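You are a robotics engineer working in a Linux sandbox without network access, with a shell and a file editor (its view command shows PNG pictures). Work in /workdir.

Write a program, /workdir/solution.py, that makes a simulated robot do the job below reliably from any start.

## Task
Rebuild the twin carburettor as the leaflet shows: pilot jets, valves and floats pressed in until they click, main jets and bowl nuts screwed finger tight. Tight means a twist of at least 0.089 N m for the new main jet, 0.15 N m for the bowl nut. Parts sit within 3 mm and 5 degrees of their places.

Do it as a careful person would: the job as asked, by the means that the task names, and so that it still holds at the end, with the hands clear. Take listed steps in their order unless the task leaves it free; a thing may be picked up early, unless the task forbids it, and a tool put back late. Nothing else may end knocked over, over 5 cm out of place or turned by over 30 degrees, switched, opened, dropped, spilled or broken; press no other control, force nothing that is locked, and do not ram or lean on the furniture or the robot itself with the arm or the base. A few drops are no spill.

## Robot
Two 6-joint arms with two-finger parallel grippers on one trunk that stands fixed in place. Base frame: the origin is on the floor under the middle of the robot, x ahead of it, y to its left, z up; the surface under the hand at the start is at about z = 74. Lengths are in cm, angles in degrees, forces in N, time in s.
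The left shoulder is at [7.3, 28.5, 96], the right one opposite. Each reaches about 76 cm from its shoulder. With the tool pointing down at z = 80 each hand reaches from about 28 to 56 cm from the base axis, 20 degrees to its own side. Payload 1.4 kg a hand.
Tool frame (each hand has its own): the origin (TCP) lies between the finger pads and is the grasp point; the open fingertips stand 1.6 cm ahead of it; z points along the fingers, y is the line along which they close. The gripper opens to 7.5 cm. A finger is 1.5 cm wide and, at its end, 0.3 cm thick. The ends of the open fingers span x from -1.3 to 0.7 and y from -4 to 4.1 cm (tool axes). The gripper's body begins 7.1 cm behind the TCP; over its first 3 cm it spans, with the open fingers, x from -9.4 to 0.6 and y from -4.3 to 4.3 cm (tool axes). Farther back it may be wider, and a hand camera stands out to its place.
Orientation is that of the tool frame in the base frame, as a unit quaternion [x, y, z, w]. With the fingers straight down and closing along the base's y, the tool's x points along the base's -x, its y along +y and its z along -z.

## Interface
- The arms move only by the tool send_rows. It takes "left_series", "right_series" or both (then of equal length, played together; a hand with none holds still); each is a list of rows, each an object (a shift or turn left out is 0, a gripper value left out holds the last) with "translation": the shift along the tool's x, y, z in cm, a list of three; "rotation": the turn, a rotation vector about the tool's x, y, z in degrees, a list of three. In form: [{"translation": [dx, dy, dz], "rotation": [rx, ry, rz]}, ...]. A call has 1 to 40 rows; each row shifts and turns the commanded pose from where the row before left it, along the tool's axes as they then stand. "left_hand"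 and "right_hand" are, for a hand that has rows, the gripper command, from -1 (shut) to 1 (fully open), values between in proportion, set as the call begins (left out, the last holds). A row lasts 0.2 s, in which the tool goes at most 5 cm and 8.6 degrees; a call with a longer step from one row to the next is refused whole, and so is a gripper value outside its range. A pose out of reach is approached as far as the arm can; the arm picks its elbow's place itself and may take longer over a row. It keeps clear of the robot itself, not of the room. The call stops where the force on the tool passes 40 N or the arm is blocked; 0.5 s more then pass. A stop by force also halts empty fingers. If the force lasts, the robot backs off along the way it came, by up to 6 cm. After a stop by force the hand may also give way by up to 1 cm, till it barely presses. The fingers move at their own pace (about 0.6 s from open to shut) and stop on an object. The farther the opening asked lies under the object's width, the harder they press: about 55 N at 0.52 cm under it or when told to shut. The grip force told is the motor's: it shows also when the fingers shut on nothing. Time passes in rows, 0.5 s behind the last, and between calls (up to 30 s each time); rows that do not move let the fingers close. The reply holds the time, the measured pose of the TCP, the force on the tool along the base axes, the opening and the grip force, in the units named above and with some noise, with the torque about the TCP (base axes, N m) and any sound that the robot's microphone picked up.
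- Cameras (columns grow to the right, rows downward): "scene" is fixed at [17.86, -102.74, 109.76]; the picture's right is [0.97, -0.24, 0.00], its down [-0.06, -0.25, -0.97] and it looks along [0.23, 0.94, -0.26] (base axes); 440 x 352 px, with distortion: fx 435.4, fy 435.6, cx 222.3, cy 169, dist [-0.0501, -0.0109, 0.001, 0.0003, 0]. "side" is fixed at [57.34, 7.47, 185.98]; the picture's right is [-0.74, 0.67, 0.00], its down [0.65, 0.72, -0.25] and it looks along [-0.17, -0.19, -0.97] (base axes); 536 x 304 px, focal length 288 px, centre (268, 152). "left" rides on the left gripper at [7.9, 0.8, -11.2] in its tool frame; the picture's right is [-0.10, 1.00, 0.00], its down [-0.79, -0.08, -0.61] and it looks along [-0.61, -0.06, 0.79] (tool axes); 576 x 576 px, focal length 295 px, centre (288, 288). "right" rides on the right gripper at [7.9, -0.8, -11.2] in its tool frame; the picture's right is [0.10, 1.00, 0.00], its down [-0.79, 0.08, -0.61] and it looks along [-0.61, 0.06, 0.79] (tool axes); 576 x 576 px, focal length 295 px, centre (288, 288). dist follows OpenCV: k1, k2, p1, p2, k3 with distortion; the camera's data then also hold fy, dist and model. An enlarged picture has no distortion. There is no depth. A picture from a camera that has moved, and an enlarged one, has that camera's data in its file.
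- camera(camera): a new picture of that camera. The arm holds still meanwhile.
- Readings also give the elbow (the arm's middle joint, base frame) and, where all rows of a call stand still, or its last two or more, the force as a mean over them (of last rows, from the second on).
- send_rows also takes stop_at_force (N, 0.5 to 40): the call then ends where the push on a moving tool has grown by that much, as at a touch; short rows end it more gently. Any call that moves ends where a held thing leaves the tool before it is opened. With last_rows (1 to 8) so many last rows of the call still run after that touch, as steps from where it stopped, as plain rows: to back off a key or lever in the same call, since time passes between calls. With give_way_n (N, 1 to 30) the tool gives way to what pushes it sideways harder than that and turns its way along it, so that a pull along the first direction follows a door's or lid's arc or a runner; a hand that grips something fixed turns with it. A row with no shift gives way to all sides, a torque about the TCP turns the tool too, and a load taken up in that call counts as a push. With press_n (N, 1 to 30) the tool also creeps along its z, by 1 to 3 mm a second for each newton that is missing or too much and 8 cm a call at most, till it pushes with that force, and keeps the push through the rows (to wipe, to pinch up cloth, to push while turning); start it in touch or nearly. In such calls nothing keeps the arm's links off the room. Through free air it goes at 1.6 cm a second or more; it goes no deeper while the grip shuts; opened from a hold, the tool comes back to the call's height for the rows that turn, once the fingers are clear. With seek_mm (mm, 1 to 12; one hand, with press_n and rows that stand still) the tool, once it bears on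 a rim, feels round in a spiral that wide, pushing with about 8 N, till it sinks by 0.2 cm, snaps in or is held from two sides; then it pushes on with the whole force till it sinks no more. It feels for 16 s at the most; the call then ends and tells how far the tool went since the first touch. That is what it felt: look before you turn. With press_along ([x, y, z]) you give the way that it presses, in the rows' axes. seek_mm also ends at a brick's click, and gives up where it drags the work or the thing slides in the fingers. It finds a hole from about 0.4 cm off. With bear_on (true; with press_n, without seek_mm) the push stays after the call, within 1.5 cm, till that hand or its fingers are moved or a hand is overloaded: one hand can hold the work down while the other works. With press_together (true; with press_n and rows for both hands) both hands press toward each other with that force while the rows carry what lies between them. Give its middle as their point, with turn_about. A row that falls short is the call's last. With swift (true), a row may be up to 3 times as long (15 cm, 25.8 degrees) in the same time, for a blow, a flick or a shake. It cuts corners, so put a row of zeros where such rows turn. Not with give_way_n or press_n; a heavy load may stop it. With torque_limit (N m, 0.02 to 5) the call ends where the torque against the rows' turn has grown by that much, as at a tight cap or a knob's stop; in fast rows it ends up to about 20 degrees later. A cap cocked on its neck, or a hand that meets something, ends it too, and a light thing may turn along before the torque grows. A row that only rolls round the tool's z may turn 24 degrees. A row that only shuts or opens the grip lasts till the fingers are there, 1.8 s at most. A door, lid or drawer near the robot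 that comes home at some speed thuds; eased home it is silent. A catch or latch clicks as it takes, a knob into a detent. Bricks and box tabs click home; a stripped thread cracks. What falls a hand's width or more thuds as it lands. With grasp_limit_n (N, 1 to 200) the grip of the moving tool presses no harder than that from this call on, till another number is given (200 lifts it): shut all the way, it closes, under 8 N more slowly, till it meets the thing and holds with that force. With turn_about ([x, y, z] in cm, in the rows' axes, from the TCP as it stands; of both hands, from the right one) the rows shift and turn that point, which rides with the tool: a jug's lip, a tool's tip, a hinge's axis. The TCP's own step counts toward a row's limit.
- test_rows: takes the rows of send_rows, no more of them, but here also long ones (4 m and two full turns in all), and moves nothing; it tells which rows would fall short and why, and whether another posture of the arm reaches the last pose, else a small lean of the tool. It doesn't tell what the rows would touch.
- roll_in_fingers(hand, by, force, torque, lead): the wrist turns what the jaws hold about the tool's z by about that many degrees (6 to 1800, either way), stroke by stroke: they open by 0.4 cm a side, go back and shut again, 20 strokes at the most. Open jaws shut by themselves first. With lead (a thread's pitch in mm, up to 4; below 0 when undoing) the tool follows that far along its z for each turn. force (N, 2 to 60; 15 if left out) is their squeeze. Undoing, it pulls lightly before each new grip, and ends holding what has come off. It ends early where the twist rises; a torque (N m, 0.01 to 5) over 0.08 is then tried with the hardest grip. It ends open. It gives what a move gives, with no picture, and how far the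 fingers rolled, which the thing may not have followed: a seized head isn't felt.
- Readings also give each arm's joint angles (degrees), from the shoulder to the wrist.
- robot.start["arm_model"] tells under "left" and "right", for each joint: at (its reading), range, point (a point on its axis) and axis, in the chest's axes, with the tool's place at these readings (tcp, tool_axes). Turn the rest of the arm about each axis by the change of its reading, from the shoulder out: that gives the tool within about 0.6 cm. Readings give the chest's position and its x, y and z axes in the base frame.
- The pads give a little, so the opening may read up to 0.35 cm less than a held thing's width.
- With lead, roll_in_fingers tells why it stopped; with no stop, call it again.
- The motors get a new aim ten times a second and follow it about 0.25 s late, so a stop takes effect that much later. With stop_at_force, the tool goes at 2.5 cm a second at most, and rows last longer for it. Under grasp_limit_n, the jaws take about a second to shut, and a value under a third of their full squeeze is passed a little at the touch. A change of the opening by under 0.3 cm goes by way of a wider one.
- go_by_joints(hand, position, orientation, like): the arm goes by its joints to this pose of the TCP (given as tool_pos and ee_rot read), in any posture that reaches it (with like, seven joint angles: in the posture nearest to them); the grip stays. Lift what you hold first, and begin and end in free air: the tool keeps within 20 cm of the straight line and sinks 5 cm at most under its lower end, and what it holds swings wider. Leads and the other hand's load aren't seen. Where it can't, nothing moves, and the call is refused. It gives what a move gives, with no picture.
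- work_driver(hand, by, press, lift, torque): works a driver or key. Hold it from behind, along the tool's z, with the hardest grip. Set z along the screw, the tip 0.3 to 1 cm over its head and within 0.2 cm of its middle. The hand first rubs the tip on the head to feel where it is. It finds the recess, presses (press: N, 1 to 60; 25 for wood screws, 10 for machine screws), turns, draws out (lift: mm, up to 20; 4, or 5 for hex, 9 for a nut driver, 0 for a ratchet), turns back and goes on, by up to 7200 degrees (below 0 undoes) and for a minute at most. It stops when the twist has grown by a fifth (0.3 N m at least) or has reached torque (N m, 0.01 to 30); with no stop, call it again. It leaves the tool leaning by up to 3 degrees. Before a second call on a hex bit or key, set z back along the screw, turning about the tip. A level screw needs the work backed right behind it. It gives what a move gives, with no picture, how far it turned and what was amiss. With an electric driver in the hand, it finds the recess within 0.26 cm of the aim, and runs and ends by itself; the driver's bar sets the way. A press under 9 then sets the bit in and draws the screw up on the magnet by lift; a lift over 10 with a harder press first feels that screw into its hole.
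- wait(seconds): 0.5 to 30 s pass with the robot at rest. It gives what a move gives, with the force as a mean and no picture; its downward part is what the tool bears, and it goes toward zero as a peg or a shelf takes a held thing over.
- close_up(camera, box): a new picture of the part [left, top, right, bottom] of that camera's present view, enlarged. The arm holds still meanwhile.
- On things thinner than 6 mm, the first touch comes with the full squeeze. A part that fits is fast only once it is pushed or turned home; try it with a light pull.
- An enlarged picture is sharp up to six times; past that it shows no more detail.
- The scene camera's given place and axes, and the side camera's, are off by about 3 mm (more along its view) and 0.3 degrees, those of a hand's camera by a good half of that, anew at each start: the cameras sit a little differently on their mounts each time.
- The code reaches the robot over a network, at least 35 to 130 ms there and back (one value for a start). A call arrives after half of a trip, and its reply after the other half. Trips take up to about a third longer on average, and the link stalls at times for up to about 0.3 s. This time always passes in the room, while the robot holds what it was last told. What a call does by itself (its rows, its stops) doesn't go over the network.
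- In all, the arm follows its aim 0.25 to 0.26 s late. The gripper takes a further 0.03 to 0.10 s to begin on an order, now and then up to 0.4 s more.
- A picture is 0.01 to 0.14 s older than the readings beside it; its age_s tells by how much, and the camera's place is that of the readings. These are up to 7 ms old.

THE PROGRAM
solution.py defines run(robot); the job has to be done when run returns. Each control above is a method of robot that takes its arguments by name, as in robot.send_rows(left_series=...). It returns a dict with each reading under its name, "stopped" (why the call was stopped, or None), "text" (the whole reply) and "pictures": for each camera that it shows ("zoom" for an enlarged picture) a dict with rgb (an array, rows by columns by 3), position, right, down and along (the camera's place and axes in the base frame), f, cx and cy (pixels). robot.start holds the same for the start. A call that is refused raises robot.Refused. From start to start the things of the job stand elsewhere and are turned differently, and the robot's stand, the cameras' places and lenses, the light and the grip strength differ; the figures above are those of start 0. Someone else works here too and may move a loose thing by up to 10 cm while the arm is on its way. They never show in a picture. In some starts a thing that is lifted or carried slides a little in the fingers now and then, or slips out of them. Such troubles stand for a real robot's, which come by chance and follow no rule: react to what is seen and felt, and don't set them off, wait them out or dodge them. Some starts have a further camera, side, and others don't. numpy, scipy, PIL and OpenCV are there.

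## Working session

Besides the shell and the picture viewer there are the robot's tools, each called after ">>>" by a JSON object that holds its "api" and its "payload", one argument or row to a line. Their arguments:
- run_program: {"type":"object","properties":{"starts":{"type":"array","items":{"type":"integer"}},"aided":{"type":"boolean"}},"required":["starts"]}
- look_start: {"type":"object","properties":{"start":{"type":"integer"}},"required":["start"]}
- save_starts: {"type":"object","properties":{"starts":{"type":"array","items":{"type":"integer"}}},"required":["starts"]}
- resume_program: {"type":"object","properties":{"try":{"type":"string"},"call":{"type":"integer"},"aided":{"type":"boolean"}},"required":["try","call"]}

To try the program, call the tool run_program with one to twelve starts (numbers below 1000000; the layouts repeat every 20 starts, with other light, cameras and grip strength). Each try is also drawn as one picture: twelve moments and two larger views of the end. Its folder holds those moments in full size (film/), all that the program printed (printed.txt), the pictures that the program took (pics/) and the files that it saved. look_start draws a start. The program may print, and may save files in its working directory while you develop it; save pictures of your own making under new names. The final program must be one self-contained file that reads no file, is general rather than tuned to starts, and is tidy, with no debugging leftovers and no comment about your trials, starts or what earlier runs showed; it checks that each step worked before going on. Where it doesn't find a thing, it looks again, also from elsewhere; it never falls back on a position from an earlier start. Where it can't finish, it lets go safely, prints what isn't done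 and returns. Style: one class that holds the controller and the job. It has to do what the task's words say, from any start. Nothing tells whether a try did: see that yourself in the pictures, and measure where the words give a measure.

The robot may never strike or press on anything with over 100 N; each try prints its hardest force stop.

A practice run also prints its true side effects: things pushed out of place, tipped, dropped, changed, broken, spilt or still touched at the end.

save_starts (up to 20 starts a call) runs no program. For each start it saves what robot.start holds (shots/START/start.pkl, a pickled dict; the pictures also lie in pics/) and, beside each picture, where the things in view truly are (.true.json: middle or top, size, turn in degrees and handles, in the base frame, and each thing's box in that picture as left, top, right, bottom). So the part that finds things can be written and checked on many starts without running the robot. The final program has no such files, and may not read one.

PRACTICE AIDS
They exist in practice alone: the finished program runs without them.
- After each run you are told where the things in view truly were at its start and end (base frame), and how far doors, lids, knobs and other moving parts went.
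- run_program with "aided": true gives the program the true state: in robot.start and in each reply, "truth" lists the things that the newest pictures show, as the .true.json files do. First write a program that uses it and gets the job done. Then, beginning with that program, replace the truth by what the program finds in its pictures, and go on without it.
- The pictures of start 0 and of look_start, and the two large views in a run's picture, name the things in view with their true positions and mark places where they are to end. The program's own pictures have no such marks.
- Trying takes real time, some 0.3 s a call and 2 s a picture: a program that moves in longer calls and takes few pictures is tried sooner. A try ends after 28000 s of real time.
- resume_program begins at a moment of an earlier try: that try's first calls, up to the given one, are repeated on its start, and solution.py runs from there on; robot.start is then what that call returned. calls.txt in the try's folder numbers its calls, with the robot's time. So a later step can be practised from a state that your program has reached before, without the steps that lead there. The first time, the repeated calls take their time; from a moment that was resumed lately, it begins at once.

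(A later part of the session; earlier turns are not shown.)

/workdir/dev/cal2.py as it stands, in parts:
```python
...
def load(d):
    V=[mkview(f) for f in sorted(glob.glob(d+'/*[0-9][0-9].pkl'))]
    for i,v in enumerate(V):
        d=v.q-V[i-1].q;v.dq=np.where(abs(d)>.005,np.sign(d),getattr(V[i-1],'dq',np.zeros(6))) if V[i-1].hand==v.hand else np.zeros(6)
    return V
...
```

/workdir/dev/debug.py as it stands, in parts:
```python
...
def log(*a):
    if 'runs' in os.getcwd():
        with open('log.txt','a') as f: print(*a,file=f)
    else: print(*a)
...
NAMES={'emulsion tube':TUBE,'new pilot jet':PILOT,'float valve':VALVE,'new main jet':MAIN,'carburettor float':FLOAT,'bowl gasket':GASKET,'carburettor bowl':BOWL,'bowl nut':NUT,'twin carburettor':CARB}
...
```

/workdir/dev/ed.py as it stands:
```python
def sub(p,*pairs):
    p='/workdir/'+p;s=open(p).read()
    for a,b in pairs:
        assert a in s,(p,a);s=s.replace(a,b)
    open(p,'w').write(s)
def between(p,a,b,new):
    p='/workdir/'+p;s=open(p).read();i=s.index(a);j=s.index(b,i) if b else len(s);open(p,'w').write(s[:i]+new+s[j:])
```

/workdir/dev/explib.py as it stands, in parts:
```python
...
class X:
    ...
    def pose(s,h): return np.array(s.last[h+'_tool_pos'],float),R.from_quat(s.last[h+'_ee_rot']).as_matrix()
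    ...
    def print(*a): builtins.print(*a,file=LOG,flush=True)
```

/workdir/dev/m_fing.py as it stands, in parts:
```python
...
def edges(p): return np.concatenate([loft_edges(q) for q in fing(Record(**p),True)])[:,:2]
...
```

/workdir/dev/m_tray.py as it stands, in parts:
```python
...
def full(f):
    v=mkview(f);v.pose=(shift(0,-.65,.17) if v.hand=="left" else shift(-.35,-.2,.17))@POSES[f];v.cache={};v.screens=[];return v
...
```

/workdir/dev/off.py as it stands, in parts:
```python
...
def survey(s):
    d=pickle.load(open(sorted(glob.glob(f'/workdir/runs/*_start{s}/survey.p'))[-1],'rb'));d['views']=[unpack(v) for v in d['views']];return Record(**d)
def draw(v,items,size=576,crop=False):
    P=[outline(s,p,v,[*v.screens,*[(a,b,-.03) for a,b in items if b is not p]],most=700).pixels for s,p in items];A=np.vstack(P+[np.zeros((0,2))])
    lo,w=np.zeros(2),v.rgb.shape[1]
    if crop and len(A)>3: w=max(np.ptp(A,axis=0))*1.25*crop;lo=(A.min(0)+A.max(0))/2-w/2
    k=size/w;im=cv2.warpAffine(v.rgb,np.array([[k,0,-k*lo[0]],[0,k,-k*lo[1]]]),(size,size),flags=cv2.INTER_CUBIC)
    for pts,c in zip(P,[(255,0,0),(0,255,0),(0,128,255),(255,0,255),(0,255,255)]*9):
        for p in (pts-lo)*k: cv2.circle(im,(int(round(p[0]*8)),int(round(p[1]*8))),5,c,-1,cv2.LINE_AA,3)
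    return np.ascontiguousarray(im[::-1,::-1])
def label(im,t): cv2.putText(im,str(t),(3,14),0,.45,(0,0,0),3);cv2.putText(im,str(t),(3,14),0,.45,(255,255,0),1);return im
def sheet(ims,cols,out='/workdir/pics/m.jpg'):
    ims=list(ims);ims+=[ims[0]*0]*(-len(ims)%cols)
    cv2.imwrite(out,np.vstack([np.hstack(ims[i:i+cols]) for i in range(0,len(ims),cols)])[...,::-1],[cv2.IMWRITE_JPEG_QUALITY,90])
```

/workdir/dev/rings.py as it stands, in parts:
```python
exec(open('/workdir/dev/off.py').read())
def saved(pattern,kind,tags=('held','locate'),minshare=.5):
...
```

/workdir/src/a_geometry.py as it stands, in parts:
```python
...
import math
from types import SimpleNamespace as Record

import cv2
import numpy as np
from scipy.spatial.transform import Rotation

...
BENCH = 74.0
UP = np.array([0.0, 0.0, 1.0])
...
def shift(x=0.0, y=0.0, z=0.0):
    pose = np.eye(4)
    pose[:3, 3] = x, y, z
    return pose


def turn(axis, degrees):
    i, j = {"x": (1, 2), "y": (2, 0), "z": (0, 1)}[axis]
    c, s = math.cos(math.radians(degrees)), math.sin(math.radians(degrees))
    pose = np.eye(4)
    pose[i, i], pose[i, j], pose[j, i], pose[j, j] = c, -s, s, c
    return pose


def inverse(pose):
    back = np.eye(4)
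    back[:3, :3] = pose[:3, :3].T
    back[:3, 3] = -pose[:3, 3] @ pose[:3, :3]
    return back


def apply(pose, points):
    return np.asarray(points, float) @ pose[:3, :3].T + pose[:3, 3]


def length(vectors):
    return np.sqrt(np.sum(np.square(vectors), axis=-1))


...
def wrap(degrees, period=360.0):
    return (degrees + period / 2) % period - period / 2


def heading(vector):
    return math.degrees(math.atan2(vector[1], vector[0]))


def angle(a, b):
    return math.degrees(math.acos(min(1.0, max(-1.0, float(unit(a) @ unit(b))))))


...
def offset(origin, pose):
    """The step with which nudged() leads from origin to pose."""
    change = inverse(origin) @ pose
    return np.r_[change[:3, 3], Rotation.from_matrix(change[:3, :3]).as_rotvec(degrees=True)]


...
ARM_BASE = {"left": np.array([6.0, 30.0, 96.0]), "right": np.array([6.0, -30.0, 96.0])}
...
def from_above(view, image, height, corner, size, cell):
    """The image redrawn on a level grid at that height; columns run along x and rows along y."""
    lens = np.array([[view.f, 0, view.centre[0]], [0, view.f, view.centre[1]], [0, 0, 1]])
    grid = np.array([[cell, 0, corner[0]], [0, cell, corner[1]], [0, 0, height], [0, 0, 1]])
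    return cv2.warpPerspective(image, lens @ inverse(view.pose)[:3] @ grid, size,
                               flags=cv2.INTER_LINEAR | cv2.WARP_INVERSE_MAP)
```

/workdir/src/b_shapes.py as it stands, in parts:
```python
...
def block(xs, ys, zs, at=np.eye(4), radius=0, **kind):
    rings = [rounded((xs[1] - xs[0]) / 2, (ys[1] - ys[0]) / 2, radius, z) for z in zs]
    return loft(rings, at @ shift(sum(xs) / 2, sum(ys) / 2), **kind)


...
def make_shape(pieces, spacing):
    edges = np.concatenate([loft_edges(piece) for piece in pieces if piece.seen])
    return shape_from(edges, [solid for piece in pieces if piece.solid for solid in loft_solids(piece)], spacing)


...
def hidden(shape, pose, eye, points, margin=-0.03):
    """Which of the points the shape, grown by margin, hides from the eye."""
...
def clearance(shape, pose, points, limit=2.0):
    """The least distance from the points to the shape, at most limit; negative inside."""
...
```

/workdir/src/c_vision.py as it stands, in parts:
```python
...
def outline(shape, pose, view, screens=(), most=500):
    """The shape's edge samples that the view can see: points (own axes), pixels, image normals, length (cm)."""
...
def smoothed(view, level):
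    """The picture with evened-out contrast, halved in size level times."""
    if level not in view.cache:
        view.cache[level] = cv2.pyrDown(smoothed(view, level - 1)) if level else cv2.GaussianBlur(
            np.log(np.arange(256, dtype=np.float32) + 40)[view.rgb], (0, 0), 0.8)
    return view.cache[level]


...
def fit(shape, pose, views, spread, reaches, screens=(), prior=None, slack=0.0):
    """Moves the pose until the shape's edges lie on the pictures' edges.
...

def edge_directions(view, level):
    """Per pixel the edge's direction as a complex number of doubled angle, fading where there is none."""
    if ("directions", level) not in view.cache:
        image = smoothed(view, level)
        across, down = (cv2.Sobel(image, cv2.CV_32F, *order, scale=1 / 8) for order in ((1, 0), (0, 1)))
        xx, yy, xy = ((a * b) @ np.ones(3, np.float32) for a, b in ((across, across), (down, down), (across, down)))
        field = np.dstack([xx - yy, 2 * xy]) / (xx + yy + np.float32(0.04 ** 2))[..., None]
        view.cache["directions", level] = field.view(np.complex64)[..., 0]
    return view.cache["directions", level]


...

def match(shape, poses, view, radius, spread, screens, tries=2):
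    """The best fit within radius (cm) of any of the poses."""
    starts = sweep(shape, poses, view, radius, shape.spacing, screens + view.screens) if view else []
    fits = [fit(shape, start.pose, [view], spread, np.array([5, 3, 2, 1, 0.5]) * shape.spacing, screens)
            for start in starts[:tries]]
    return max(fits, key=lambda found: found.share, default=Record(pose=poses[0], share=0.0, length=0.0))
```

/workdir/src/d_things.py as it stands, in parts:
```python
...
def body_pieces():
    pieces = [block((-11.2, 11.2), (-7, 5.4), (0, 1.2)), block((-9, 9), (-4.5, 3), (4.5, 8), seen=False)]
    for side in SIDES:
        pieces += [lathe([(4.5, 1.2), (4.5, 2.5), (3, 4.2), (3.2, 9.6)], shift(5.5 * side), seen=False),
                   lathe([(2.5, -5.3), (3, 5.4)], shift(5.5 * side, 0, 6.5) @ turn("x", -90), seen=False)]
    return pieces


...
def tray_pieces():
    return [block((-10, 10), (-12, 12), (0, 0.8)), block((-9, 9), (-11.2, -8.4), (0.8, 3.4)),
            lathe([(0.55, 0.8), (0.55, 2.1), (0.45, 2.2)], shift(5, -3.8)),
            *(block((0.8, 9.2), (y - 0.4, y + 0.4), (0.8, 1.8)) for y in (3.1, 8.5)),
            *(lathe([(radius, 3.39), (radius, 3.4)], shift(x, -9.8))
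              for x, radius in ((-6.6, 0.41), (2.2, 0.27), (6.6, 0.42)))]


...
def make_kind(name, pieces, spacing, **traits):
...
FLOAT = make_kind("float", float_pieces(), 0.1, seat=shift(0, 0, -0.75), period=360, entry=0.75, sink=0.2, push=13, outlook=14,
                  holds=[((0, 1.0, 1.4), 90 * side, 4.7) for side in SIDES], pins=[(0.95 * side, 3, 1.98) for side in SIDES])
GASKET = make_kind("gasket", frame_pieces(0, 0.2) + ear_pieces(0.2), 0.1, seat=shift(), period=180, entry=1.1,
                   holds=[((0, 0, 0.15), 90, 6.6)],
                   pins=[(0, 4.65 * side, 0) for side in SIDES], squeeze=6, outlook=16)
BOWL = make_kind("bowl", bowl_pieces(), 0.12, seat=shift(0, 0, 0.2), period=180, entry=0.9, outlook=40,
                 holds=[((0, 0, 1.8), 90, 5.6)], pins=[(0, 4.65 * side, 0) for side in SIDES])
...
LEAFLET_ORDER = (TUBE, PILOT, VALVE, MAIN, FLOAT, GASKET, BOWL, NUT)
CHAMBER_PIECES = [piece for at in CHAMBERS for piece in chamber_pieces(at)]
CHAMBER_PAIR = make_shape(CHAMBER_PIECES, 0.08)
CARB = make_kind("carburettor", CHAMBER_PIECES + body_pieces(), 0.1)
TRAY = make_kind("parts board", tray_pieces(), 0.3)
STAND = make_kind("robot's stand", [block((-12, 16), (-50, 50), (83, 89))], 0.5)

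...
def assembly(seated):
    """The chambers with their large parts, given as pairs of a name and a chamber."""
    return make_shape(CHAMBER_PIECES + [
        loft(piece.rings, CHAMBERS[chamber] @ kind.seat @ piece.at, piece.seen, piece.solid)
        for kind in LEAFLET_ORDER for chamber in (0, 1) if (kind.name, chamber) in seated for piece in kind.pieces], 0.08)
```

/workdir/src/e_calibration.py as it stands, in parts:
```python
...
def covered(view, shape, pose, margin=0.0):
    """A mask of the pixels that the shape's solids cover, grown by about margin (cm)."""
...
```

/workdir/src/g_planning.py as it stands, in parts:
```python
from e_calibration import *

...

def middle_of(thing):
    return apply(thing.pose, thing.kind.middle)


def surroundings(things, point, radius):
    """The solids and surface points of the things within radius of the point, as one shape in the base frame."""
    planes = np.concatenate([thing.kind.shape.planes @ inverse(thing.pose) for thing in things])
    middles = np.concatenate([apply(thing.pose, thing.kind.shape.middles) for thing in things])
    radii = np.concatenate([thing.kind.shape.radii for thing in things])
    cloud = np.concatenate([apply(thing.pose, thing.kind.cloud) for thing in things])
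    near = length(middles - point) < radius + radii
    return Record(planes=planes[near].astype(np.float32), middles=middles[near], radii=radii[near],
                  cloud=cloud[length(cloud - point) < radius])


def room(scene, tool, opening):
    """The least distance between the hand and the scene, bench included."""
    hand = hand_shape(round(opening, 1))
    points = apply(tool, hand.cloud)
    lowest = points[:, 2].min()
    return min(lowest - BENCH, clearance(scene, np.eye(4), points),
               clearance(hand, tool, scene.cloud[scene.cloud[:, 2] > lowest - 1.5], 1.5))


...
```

View /workdir/pics/m.jpg

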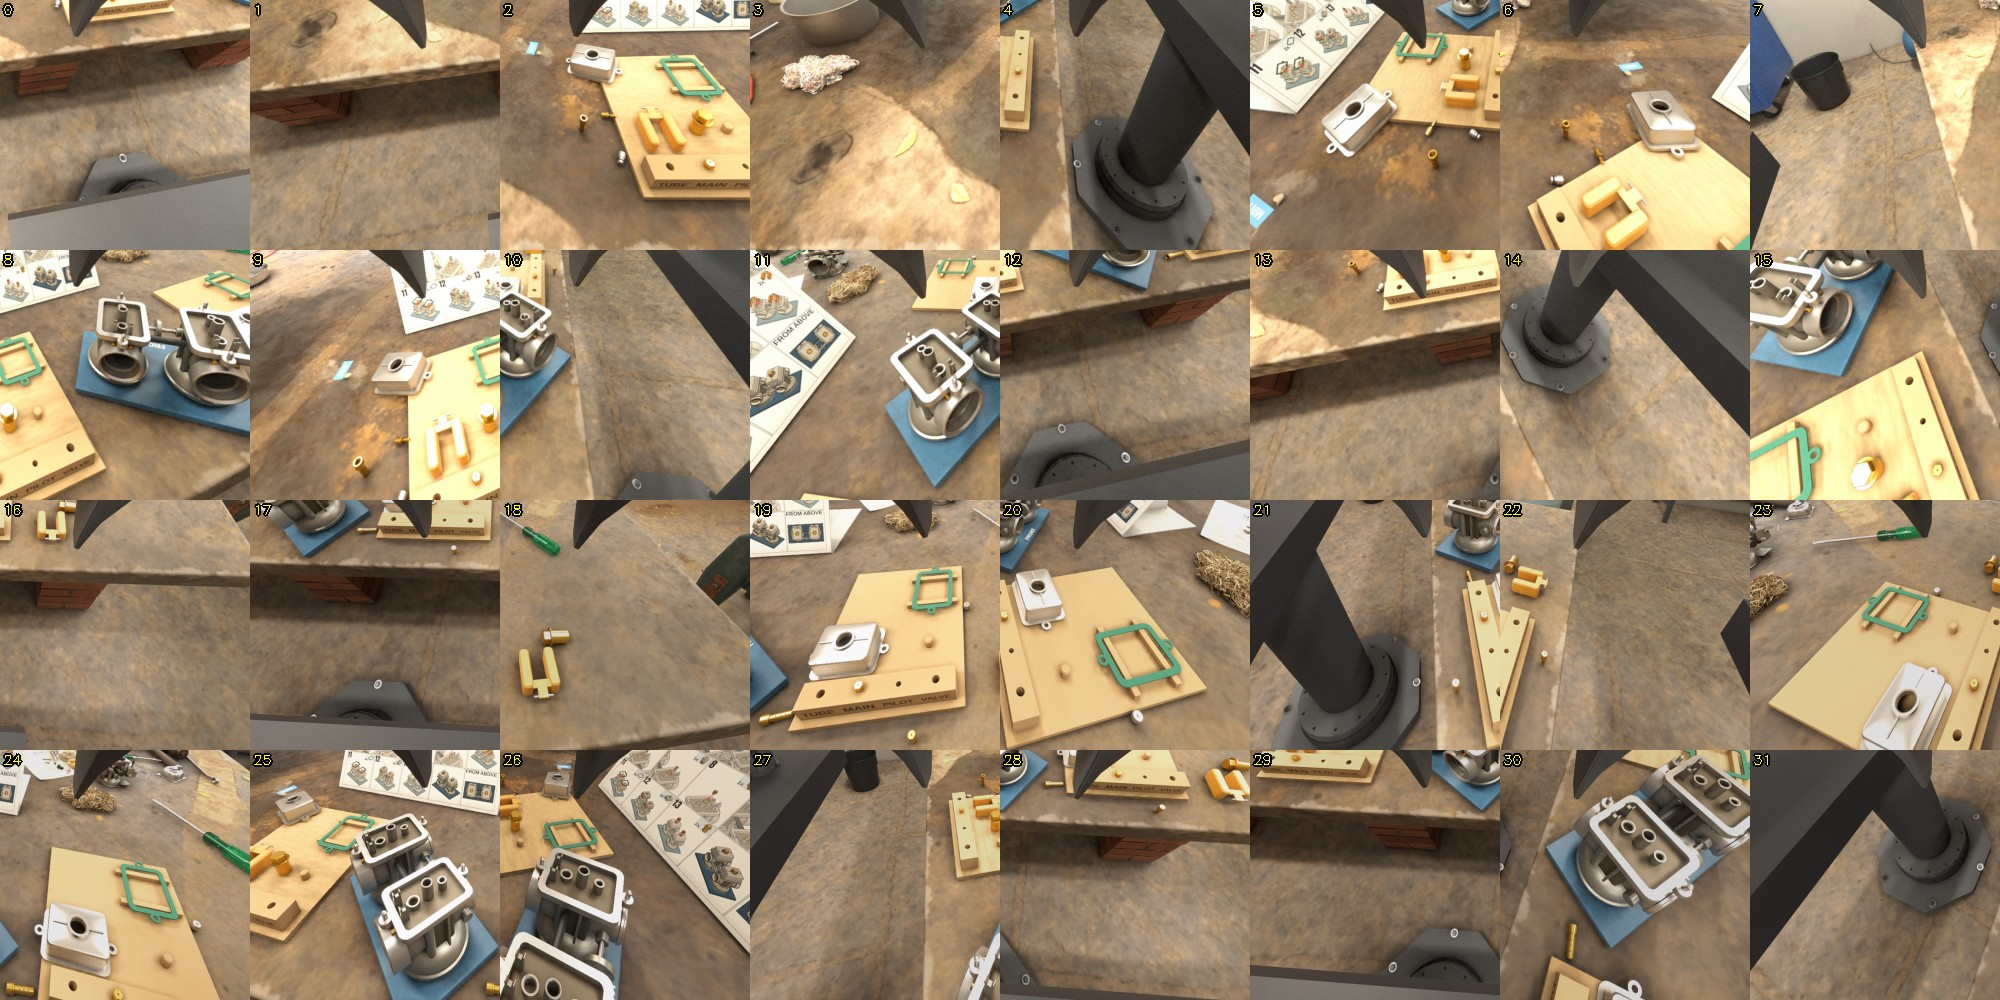

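```bash
cd /workdir && rm -f pics/m.jpg; cat > /tmp/s1.py <<'E'
exec(open('/workdir/dev/off.py').read())
CORNER=np.array([14.,-70.]);CELL=.2;SIZE=(320,700)
def sight(view,height):
    if 'free' not in view.cache:
        m=np.uint8(~covered(view,*view.screens[0][:2],0.25)); m[:3]=m[-3:]=0;m[:,:3]=m[:,-3:]=0; view.cache['free']=m
    xs,ys=np.meshgrid(CORNER[0]+CELL*np.arange(SIZE[0]),CORNER[1]+CELL*np.arange(SIZE[1]))
    d=np.dstack([xs,ys,np.full_like(xs,height)])-view.pose[:3,3]
    ahead=d@view.pose[:3,2]>1
    return from_above(view,view.cache['free'],height,CORNER,SIZE,CELL)*ahead*(length(d)<52)
def sal(view):
    im=smoothed(view,0)
    fine=length(im-cv2.GaussianBlur(im,(0,0),2.0))
    s=fine**4/(fine**4+.05**4)
    return cv2.GaussianBlur(s.astype(np.float32),(0,0),6)
ims=[]
for s in map(int,sys.argv[1:]):
    S=survey(s);t=time.time()
    A=[];W=[];C=[]
    for v in S.views:
        w=sight(v,BENCH+1);A.append(from_above(v,sal(v),BENCH+1,CORNER,SIZE,CELL));W.append(w);C.append(from_above(v,cv2.GaussianBlur(v.rgb,(0,0),1.2),BENCH+1,CORNER,SIZE,CELL))
    A=np.array(A);W=np.array(W,np.float32);n=W.sum(0)
    g=np.exp((np.log(A+.02)*W).sum(0)/np.maximum(n,1))*(n>0)
    col=(np.array(C)*W[...,None]).sum(0)/np.maximum(n,1)[...,None]
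    print(time.time()-t)
    f=lambda a:np.ascontiguousarray(np.uint8(np.clip(a,0,255)).swapaxes(0,1)[::-1,::-1])
    ims+=[label(f(col),s),f(np.dstack([g*500]*3)),f(cv2.applyColorMap(np.uint8(np.minimum(n,8)*31),cv2.COLORMAP_JET)[...,::-1])]
sheet(ims,3)
E
python /tmp/s1.py 19 0 6 11
```

```text
0.979426383972168
0.7241461277008057
0.714719295501709
0.7552218437194824
```

View /workdir/pics/m.jpg

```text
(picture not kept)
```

```bash
cd /workdir && rm -f pics/m.jpg; cat > /tmp/s2.py <<'E'
exec(open('/workdir/dev/off.py').read())
S=survey(11)
best=[]
for w in (21,21.3):
  for lean in (20,25,30,35,40):
    sh=make_shape([block((0,.1),(-w,w),(0,29.7),turn('y',lean))],.3)
    P=shift(55.4,-.2,74)@turn('z',1.6)
    V=[v for v in S.views if outline(sh,P,v,v.screens).length>20]
    f=fit(sh,P,V,[1,1,.1,.1,5,2],(1.5,1,.6,.3,.15,.1),slack=.1)
    print(w,lean,len(V),round(f.share,2),f.pose[:3,3],offset(P,f.pose)[3:]);best.append((f.share,sh,f.pose,V))
_,sh,P,V=max(best,key=lambda b:b[0])
st=pickle.load(open('shots/11/start.pkl','rb'))
sheet([draw(v,[(sh,P)],330) for v in V[:11]]+[cv2.resize(np.uint8(st['pictures']['scene']['rgb'])[40:300,150:410],(330,330))],6)
E
python /tmp/s2.py
```

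```text
21 20 13 0.81 [55.57  0.13 74.27] [-0.04  9.9  -0.17]
21 25 13 0.81 [55.57  0.13 74.27] [-0.05  4.9  -0.16]
21 30 13 0.8 [55.57  0.12 74.24] [-0.04 -0.09 -0.15]
21 35 13 0.8 [55.57  0.12 74.23] [-0.04 -5.09 -0.13]
21 40 13 0.8 [55.57  0.12 74.23] [ -0.04 -10.09  -0.11]
21.3 20 13 0.8 [55.59  0.18 74.23] [-0.07  9.87 -0.12]
21.3 25 13 0.76 [55.61  0.14 74.16] [-0.01  4.96 -0.08]
21.3 30 13 0.77 [55.58  0.15 74.17] [-0.05 -0.09 -0.11]
21.3 35 13 0.75 [55.6   0.18 74.16] [-0.04 -5.16 -0.11]
21.3 40 13 0.75 [55.61  0.13 74.15] [ -0.01 -10.02  -0.07]
```

View /workdir/pics/m.jpg

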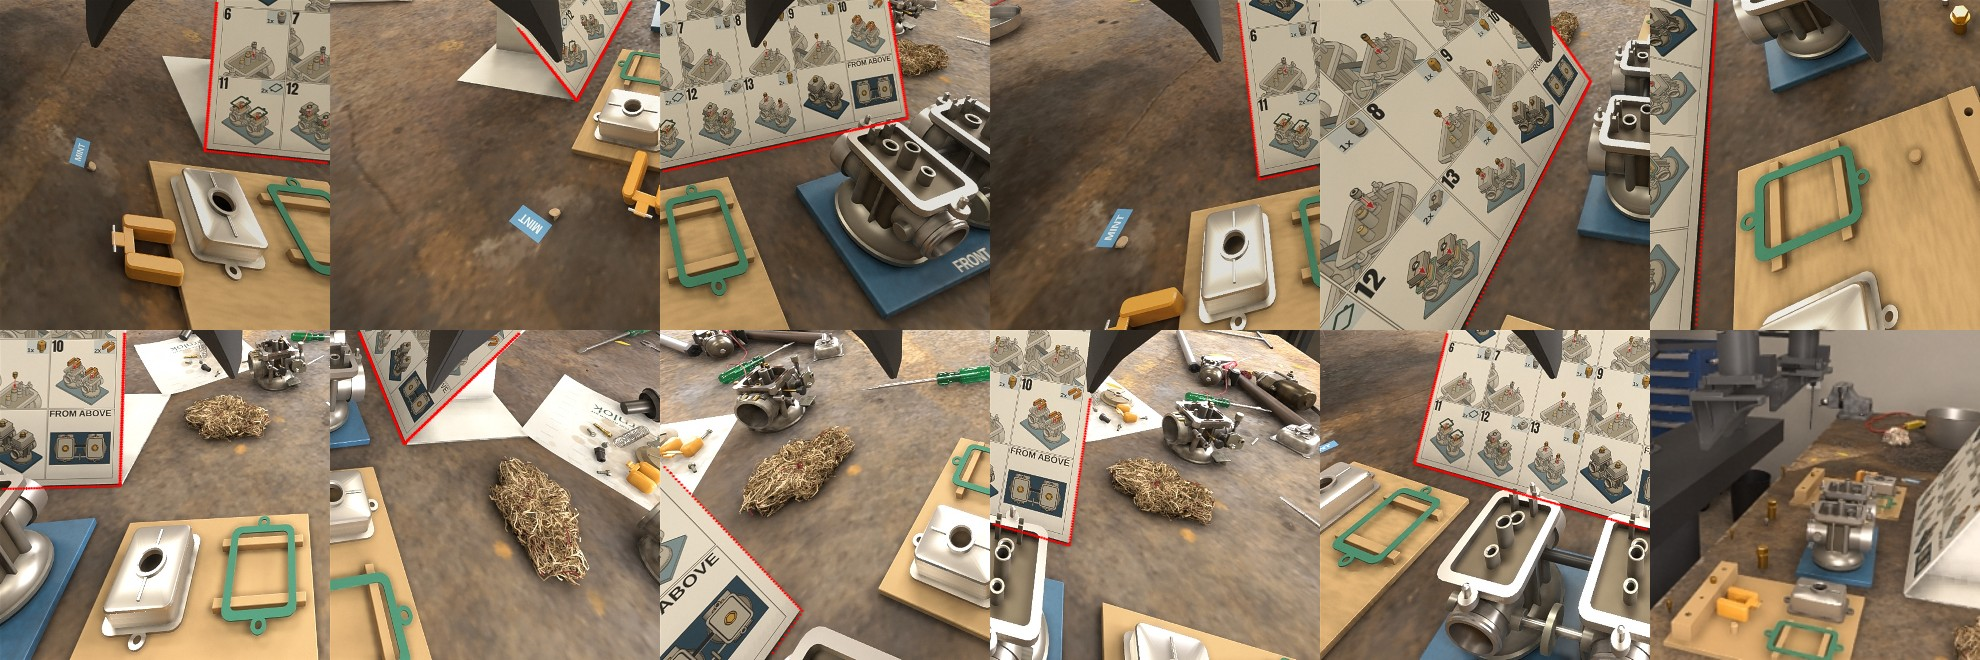

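```bash
cd /workdir && python - <<'E'
import sys;sys.path.insert(0,'dev')
from ed import *
between('src/c_vision.py','def edge_directions','def match','''def edge_directions(image):
    """Per pixel the edge's direction as a complex number of doubled angle, fading where there is none."""
    across, down = (cv2.Sobel(image, cv2.CV_32F, *order, scale=1 / 8) for order in ((1, 0), (0, 1)))
    xx, yy, xy = ((a * b) @ np.ones(3, np.float32) for a, b in ((across, across), (down, down), (across, down)))
    return (np.dstack([xx - yy, 2 * xy]) / (xx + yy + np.float32(0.04 ** 2))[..., None]).view(np.complex64)[..., 0]


def agreement(shape, pose, view, radius, cell, screens):
    """The outline, with how well its directions agree with the picture's when it is slid across it.

    It is slid by up to radius (cm) in steps of about cell (cm), which are scale pixels long.
    """
    seen = outline(shape, pose, view, [*screens, *view.screens], most=160)
    if len(seen.points) < 8:
        return None
    zoom = view.f / apply(inverse(view.pose), pose[:3, 3])[2]
    level = min(3, max(0, round(math.log2(cell * zoom))))
    seen.scale = 2 ** level
    seen.steps = min(60, math.ceil(radius * zoom / seen.scale))
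    if (level, "directions") not in view.cache:
        view.cache[level, "directions"] = np.pad(edge_directions(smoothed(view, level)), 61)
    windows = np.lib.stride_tricks.sliding_window_view(view.cache[level, "directions"], (2 * seen.steps + 1,) * 2)
    columns, rows = np.round(seen.pixels / seen.scale).astype(int).T + 61 - seen.steps
    wanted = ((seen.normals @ [1, -1j]) ** 2).astype(np.complex64)
    seen.scores = np.tensordot(wanted, windows[rows, columns], 1).real / len(rows)
    return seen


def sweep(shape, poses, view, radius, screens):
    """Each pose, moved by up to radius (cm) at about its height to where it suits the view; the best first."""
    found = []
    for pose in poses:
        if seen := agreement(shape, pose, view, radius, shape.spacing, screens):
            pixels = (np.array(cv2.minMaxLoc(seen.scores)[3]) - seen.steps) * seen.scale
            ray = apply(pose, seen.points.mean(0)) - view.pose[:3, 3]
            move = view.pose[:3, :2] @ pixels * (ray @ view.pose[:3, 2]) / view.f
            move -= ray * (move * [1, 1, 40] @ ray) / (ray * [1, 1, 40] @ ray)
            found.append((seen.scores.max(), shift(*move) @ pose))
    return [pose for _, pose in sorted(found, key=lambda item: -item[0])]


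''')
sub('src/c_vision.py',("sweep(shape, poses, view, radius, shape.spacing, screens + view.screens)","sweep(shape, poses, view, radius, screens)"),("fit(shape, start.pose, [view]","fit(shape, start, [view]"))
sub('src/d_things.py',('''CARB = make_kind("carburettor", CHAMBER_PIECES + body_pieces(), 0.1)
TRAY = make_kind("parts board", tray_pieces(), 0.3)
''','''CARB = make_kind("carburettor", CHAMBER_PIECES + body_pieces(), 0.1, period=360)
TRAY = make_kind("parts board", tray_pieces(), 0.3, period=360)
LEAFLET = make_kind("leaflet", [block((0, 0.2), (-21, 21), (0, 30), shift(0, 0, 0.2) @ turn("y", 30))], 0.3, period=360)
'''))
E
cat > src/f_finding.py <<'E'
from e_calibration import *


# ---------------------------------------------------------------- finding things

MAP_CORNER, MAP_SIZE, MAP_CELL = np.array([15.0, -72.0]), (200, 480), 0.3
MAP_GRID = MAP_CORNER + MAP_CELL * np.dstack(np.meshgrid(*map(range, MAP_SIZE)))
MAP_RANGE = np.minimum(*(length(MAP_GRID - base[:2]) for base in ARM_BASE.values()))


def middle_of(thing):
    return apply(thing.pose, thing.kind.middle)


def surroundings(things, point, radius):
    """The solids and surface points of the things within radius of the point, as one shape in the base frame."""
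    planes = np.concatenate([thing.kind.shape.planes @ inverse(thing.pose) for thing in things])
    middles = np.concatenate([apply(thing.pose, thing.kind.shape.middles) for thing in things])
    radii = np.concatenate([thing.kind.shape.radii for thing in things])
    cloud = np.concatenate([apply(thing.pose, thing.kind.cloud) for thing in things])
    near = length(middles - point) < radius + radii
    return Record(planes=planes[near].astype(np.float32), middles=middles[near], radii=radii[near],
                  cloud=cloud[length(cloud - point) < radius])


def screens_near(things, point):
    return [(surroundings(things, point, 14), np.eye(4), -0.03)]


def explain(views, thing):
    """Takes a thing that has been found out of the views' open pixels; of a board, only its edges."""
    for view in views:
        if thing.kind is not TRAY:
            view.open[covered(view, thing.kind.shape, thing.pose, 0.1)] = 0
        seen = outline(thing.kind.shape, thing.pose, view, most=2000)
        for pixel, normal in zip(seen.pixels, seen.normals[:, ::-1] * [3, -3]):
            cv2.line(view.open, np.int32(pixel - normal + 0.5), np.int32(pixel + normal + 0.5), 0, 7)


def bench_map(views, height, layer):
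    """The mean of layer(view, redraw) where the views' pixels are open; redraw lays a picture on the level map."""
    total, count = 0, 0.5
    for view in views:
        def redraw(image):
            scale = len(image) / len(view.rgb)
            lens = Record(pose=view.pose, f=view.f * scale, centre=view.centre * scale)
            return from_above(lens, image, BENCH + height, MAP_CORNER, MAP_SIZE, MAP_CELL)

        seen = redraw(view.open) * view.near
        total, count = total + seen * layer(view, redraw), count + seen.astype(np.float32)
    return total / count


def peaks(scores, apart, count):
    """Rows and columns of a map's highest peaks that lie at least apart (cm) from a higher one."""
    side = 2 * round(apart / MAP_CELL) + 1
    cells = np.argwhere((scores >= cv2.dilate(scores, np.ones((side, side)))) & (scores > 0))
    return [tuple(cell) for cell in cells[np.argsort(-scores[tuple(cells.T)])[:count]]]


def level_search(kind, views, floors, count):
    """The poses, standing on one of the floors, at which the thing's level edges best suit the views."""
    shape = kind.shape
    level = shape.sharp & (abs(shape.tangents[:, 2]) < 0.05) & (shape.faces[..., 2].max(1) > 0.4)
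    level &= (shape.points[:, 2] < 13) & ~hidden(shape, np.eye(4), 200 * UP, shape.points)
    points, tangents, heights = shape.points[level], shape.tangents[level], np.round(shape.points[level, 2] / 0.4)
    common = [height for height in np.unique(heights) if np.mean(heights == height) > 0.1]
    yaws = np.arange(0, kind.period, math.degrees(1.5 * MAP_CELL / length(points[:, :2]).max()))
    best, poses = np.zeros(MAP_SIZE[::-1], np.float32), np.zeros((*MAP_SIZE[::-1], 2))
    for floor in floors:
        spectra = [fft2(bench_map(views, floor + points[heights == height, 2].mean(),
                                  lambda view, redraw: edge_directions(redraw(smoothed(view, 1))))) for height in common]
        for yaw in yaws:
            columns, rows = np.round(apply(turn("z", yaw), points)[:, :2] / MAP_CELL).astype(int).T
            wanted, product = -(apply(turn("z", yaw), tangents)[:, :2] @ [1, 1j]) ** 2, 0
            for height, spectrum in zip(common, spectra):
                pattern, own = np.zeros_like(spectrum), heights == height
                pattern[rows[own], columns[own]] = wanted[own]
                product += spectrum * fft2(pattern).conj()
            scores = ifft2(product).real
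            poses[scores > best] = floor, yaw
            best = np.maximum(best, scores)
    best[MAP_RANGE > 61 + kind.size / 2] = 0
    return [shift(*MAP_GRID[cell], BENCH + poses[cell][0]) @ turn("z", poses[cell][1]) for cell in peaks(best, 1.2, count)]


def views_of(views, kind, pose, screens, count):
    """The views that show most of the thing's outline from near by."""
    def worth(view):
        return outline(kind.shape, pose, view, [*screens, *view.screens], 60).length / length((view.pose - pose)[:3, 3])

    worths = np.array([worth(view) for view in views])
    return [views[i] for i in np.argsort(-worths)[:count] if worths[i] > 0.25 * worths.max()]


def sighting(kind, pose, views, screens, lean, reach):
    """The thing, fitted to the views from this pose."""
    found = fit(kind.shape, pose, views, [0.6, 0.6, 0.3, lean, lean, 6 if kind.period else 0],
                np.geomspace(reach, 0.1, 5), screens, slack=0.06)
    return Record(kind=kind, pose=found.pose, chamber=None, share=found.share * len(views) / (len(views) + 0.3),
                  length=found.length, views=views)


def overlap(one, other):
    return length(middle_of(one) - middle_of(other)) < 0.8 or min(
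        clearance(a.kind.shape, a.pose, apply(b.pose, b.kind.cloud)) for a, b in ((one, other), (other, one))) < -0.3


def find_large(kind, views, things):
    """Sightings of a thing that has long level edges, the best first."""
    loose, found = kind in LEAFLET_ORDER, []
    for pose in level_search(kind, views, (0, 0.8, 1.8) if loose else (0,), 6 if loose else 3):
        screens = screens_near(things, pose[:3, 3])
        shown = views_of(views, kind, pose, screens, 5)
        for yaw in range(0, kind.period, 180):
            start = pose @ turn("z", yaw)
            found += [sighting(kind, start, shown, screens, 8 if loose else 0.3, reach) for reach in (0.4, 0.9)]
    return sorted(found, key=lambda thing: -thing.share)
E
python - <<'E'
import sys;sys.path.insert(0,'/workdir/dev')
from ed import *
between('src/g_planning.py','def middle_of','def room','')
sub('src/g_planning.py',("from e_calibration","from f_finding"))
sub('src/a_geometry.py',("from scipy.spatial","from scipy.fft import fft2, ifft2\nfrom scipy.spatial"),("from types import SimpleNamespace as Record\n","from types import SimpleNamespace as Record\n"))
sub('src/f_finding.py',("kind in LEAFLET_ORDER","hasattr(kind, \"seat\")"))
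E
cat > /tmp/s3.py <<'E'
exec(open('/workdir/dev/off.py').read())
for s in map(int,sys.argv[1:]):
    S=survey(s);V=S.views;things=[Record(kind=STAND,pose=np.eye(4),chamber=None)];out='%d: '%s
    for v in V:
        v.open=np.uint8(~covered(v,*v.screens[0][:2],0.25));v.open[:4]=v.open[-4:]=0;v.open[:,:4]=v.open[:,-4:]=0
        d=np.dstack([MAP_GRID,np.full(MAP_RANGE.shape,BENCH+5)])-v.pose[:3,3];v.near=np.uint8((d@v.pose[:3,2]>5)&(length(d)<58))
    for kind,n in((CARB,1),(TRAY,2),(LEAFLET,1),(GASKET,2),(BOWL,2),(FLOAT,2)):
        t=time.time();F=find_large(kind,V,things);got=[]
        for f in F:
            if not any(overlap(f,g) for g in got): got.append(f)
        out+='\n   %s %.0fs'%(kind.name[:4],time.time()-t)
        for g in got[:n+1]:
            T=[t for t in S.truth if NAMES.get(t['name']) is kind];out+=' | %.2f'%g.share
            if T:
                t=min(T,key=lambda t:length(t['centre']-middle_of(g)));out+=' d%.1f y%.0f t%.0f/%.0f'%(length(t['centre']-middle_of(g)),wrap(heading(g.pose[:3,0])-t['yaw'],kind.period),angle(g.pose[:3,2],UP),t['tilt'])
            else: out+=' %.0f,%.0f y%.0f'%(*g.pose[:2,3],heading(g.pose[:3,0]))
        for g in got[:n]: things.append(g);explain(V,g)
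    print(out,flush=True)
    pickle.dump([(t.kind.name,t.pose) for t in things],open('/tmp/large%d.p'%s,'wb'))
E
python /tmp/s3.py 19 0 & python /tmp/s3.py 6 11; wait
```

```text
6: 
   carb 3s | 0.57 d0.3 y-0 t0/0 | 0.48 d1.2 y180 t0/0
   part 2s | 0.75 48,14 y-90 | 0.67 47,-36 y-90 | 0.32 45,-36 y-90
   leaf 1s | 0.45 31,25 y180 | 0.44 31,25 y-0
   gask 1s | 0.75 d0.6 y-0 t0/0 | 0.73 d0.5 y-0 t0/0 | 0.45 d21.8 y-42 t0/0
   bowl 2s | 0.64 d0.7 y-1 t1/0 | 0.54 d0.4 y0 t5/5 | 0.31 d14.7 y-12 t2/5
   floa 3s | 0.67 d0.6 y-1 t0/0 | 0.67 d0.5 y-0 t1/0 | 0.57 d1.2 y179 t0/0
19: 
   carb 3s | 0.58 d0.1 y0 t0/0 | 0.45 d1.6 y-180 t0/0
   part 2s | 0.73 51,-30 y-90 | 0.65 51,19 y-90 | 0.25 42,19 y90
   leaf 1s | 0.86 72,9 y0 | 0.50 72,9 y179
   gask 1s | 0.71 d0.8 y0 t0/0 | 0.68 d0.9 y0 t0/0 | 0.35 d13.9 y52 t2/0
   bowl 2s | 0.62 d0.8 y0 t1/0 | 0.60 d1.0 y-0 t9/8 | 0.20 d6.6 y-5 t7/0
   floa 2s | 0.67 d0.8 y1 t0/0 | 0.62 d1.0 y0 t1/0 | 0.56 d0.8 y-179 t1/0
11: 
   carb 2s | 0.57 d0.8 y1 t0/0 | 0.45 d1.7 y-179 t0/0
   part 2s | 0.70 39,-35 y-87 | 0.70 40,19 y-90 | 0.29 41,-37 y2
   leaf 1s | 0.79 56,-0 y1 | 0.56 20,19 y-179
   gask 1s | 0.76 d1.7 y2 t0/0 | 0.74 d0.9 y1 t0/0 | 0.44 d10.9 y2 t0/0
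   bowl 2s | 0.65 d0.9 y1 t0/0 | 0.62 d1.4 y2 t1/0 | 0.28 d9.6 y-86 t5/0
   floa 2s | 0.69 d0.9 y1 t10/10 | 0.63 d1.4 y1 t0/0 | 0.58 d0.6 y-179 t10/10
0: 
   carb 2s | 0.57 d0.3 y-0 t0/0 | 0.44 d1.5 y180 t0/0
   part 2s | 0.76 48,14 y-90 | 0.71 46,-36 y-88 | 0.33 52,14 y90
   leaf 1s | 0.92 66,3 y3 | 0.54 66,3 y-176
   gask 1s | 0.78 d0.9 y1 t0/0 | 0.73 d0.7 y0 t0/0 | 0.30 d9.9 y0 t1/0
   bowl 2s | 0.63 d0.7 y0 t0/0 | 0.61 d0.8 y1 t1/0 | 0.21 d9.6 y90 t4/0
   floa 3s | 0.69 d0.6 y-0 t1/0 | 0.68 d0.7 y0 t0/0 | 0.58 d1.6 y180 t0/0
```

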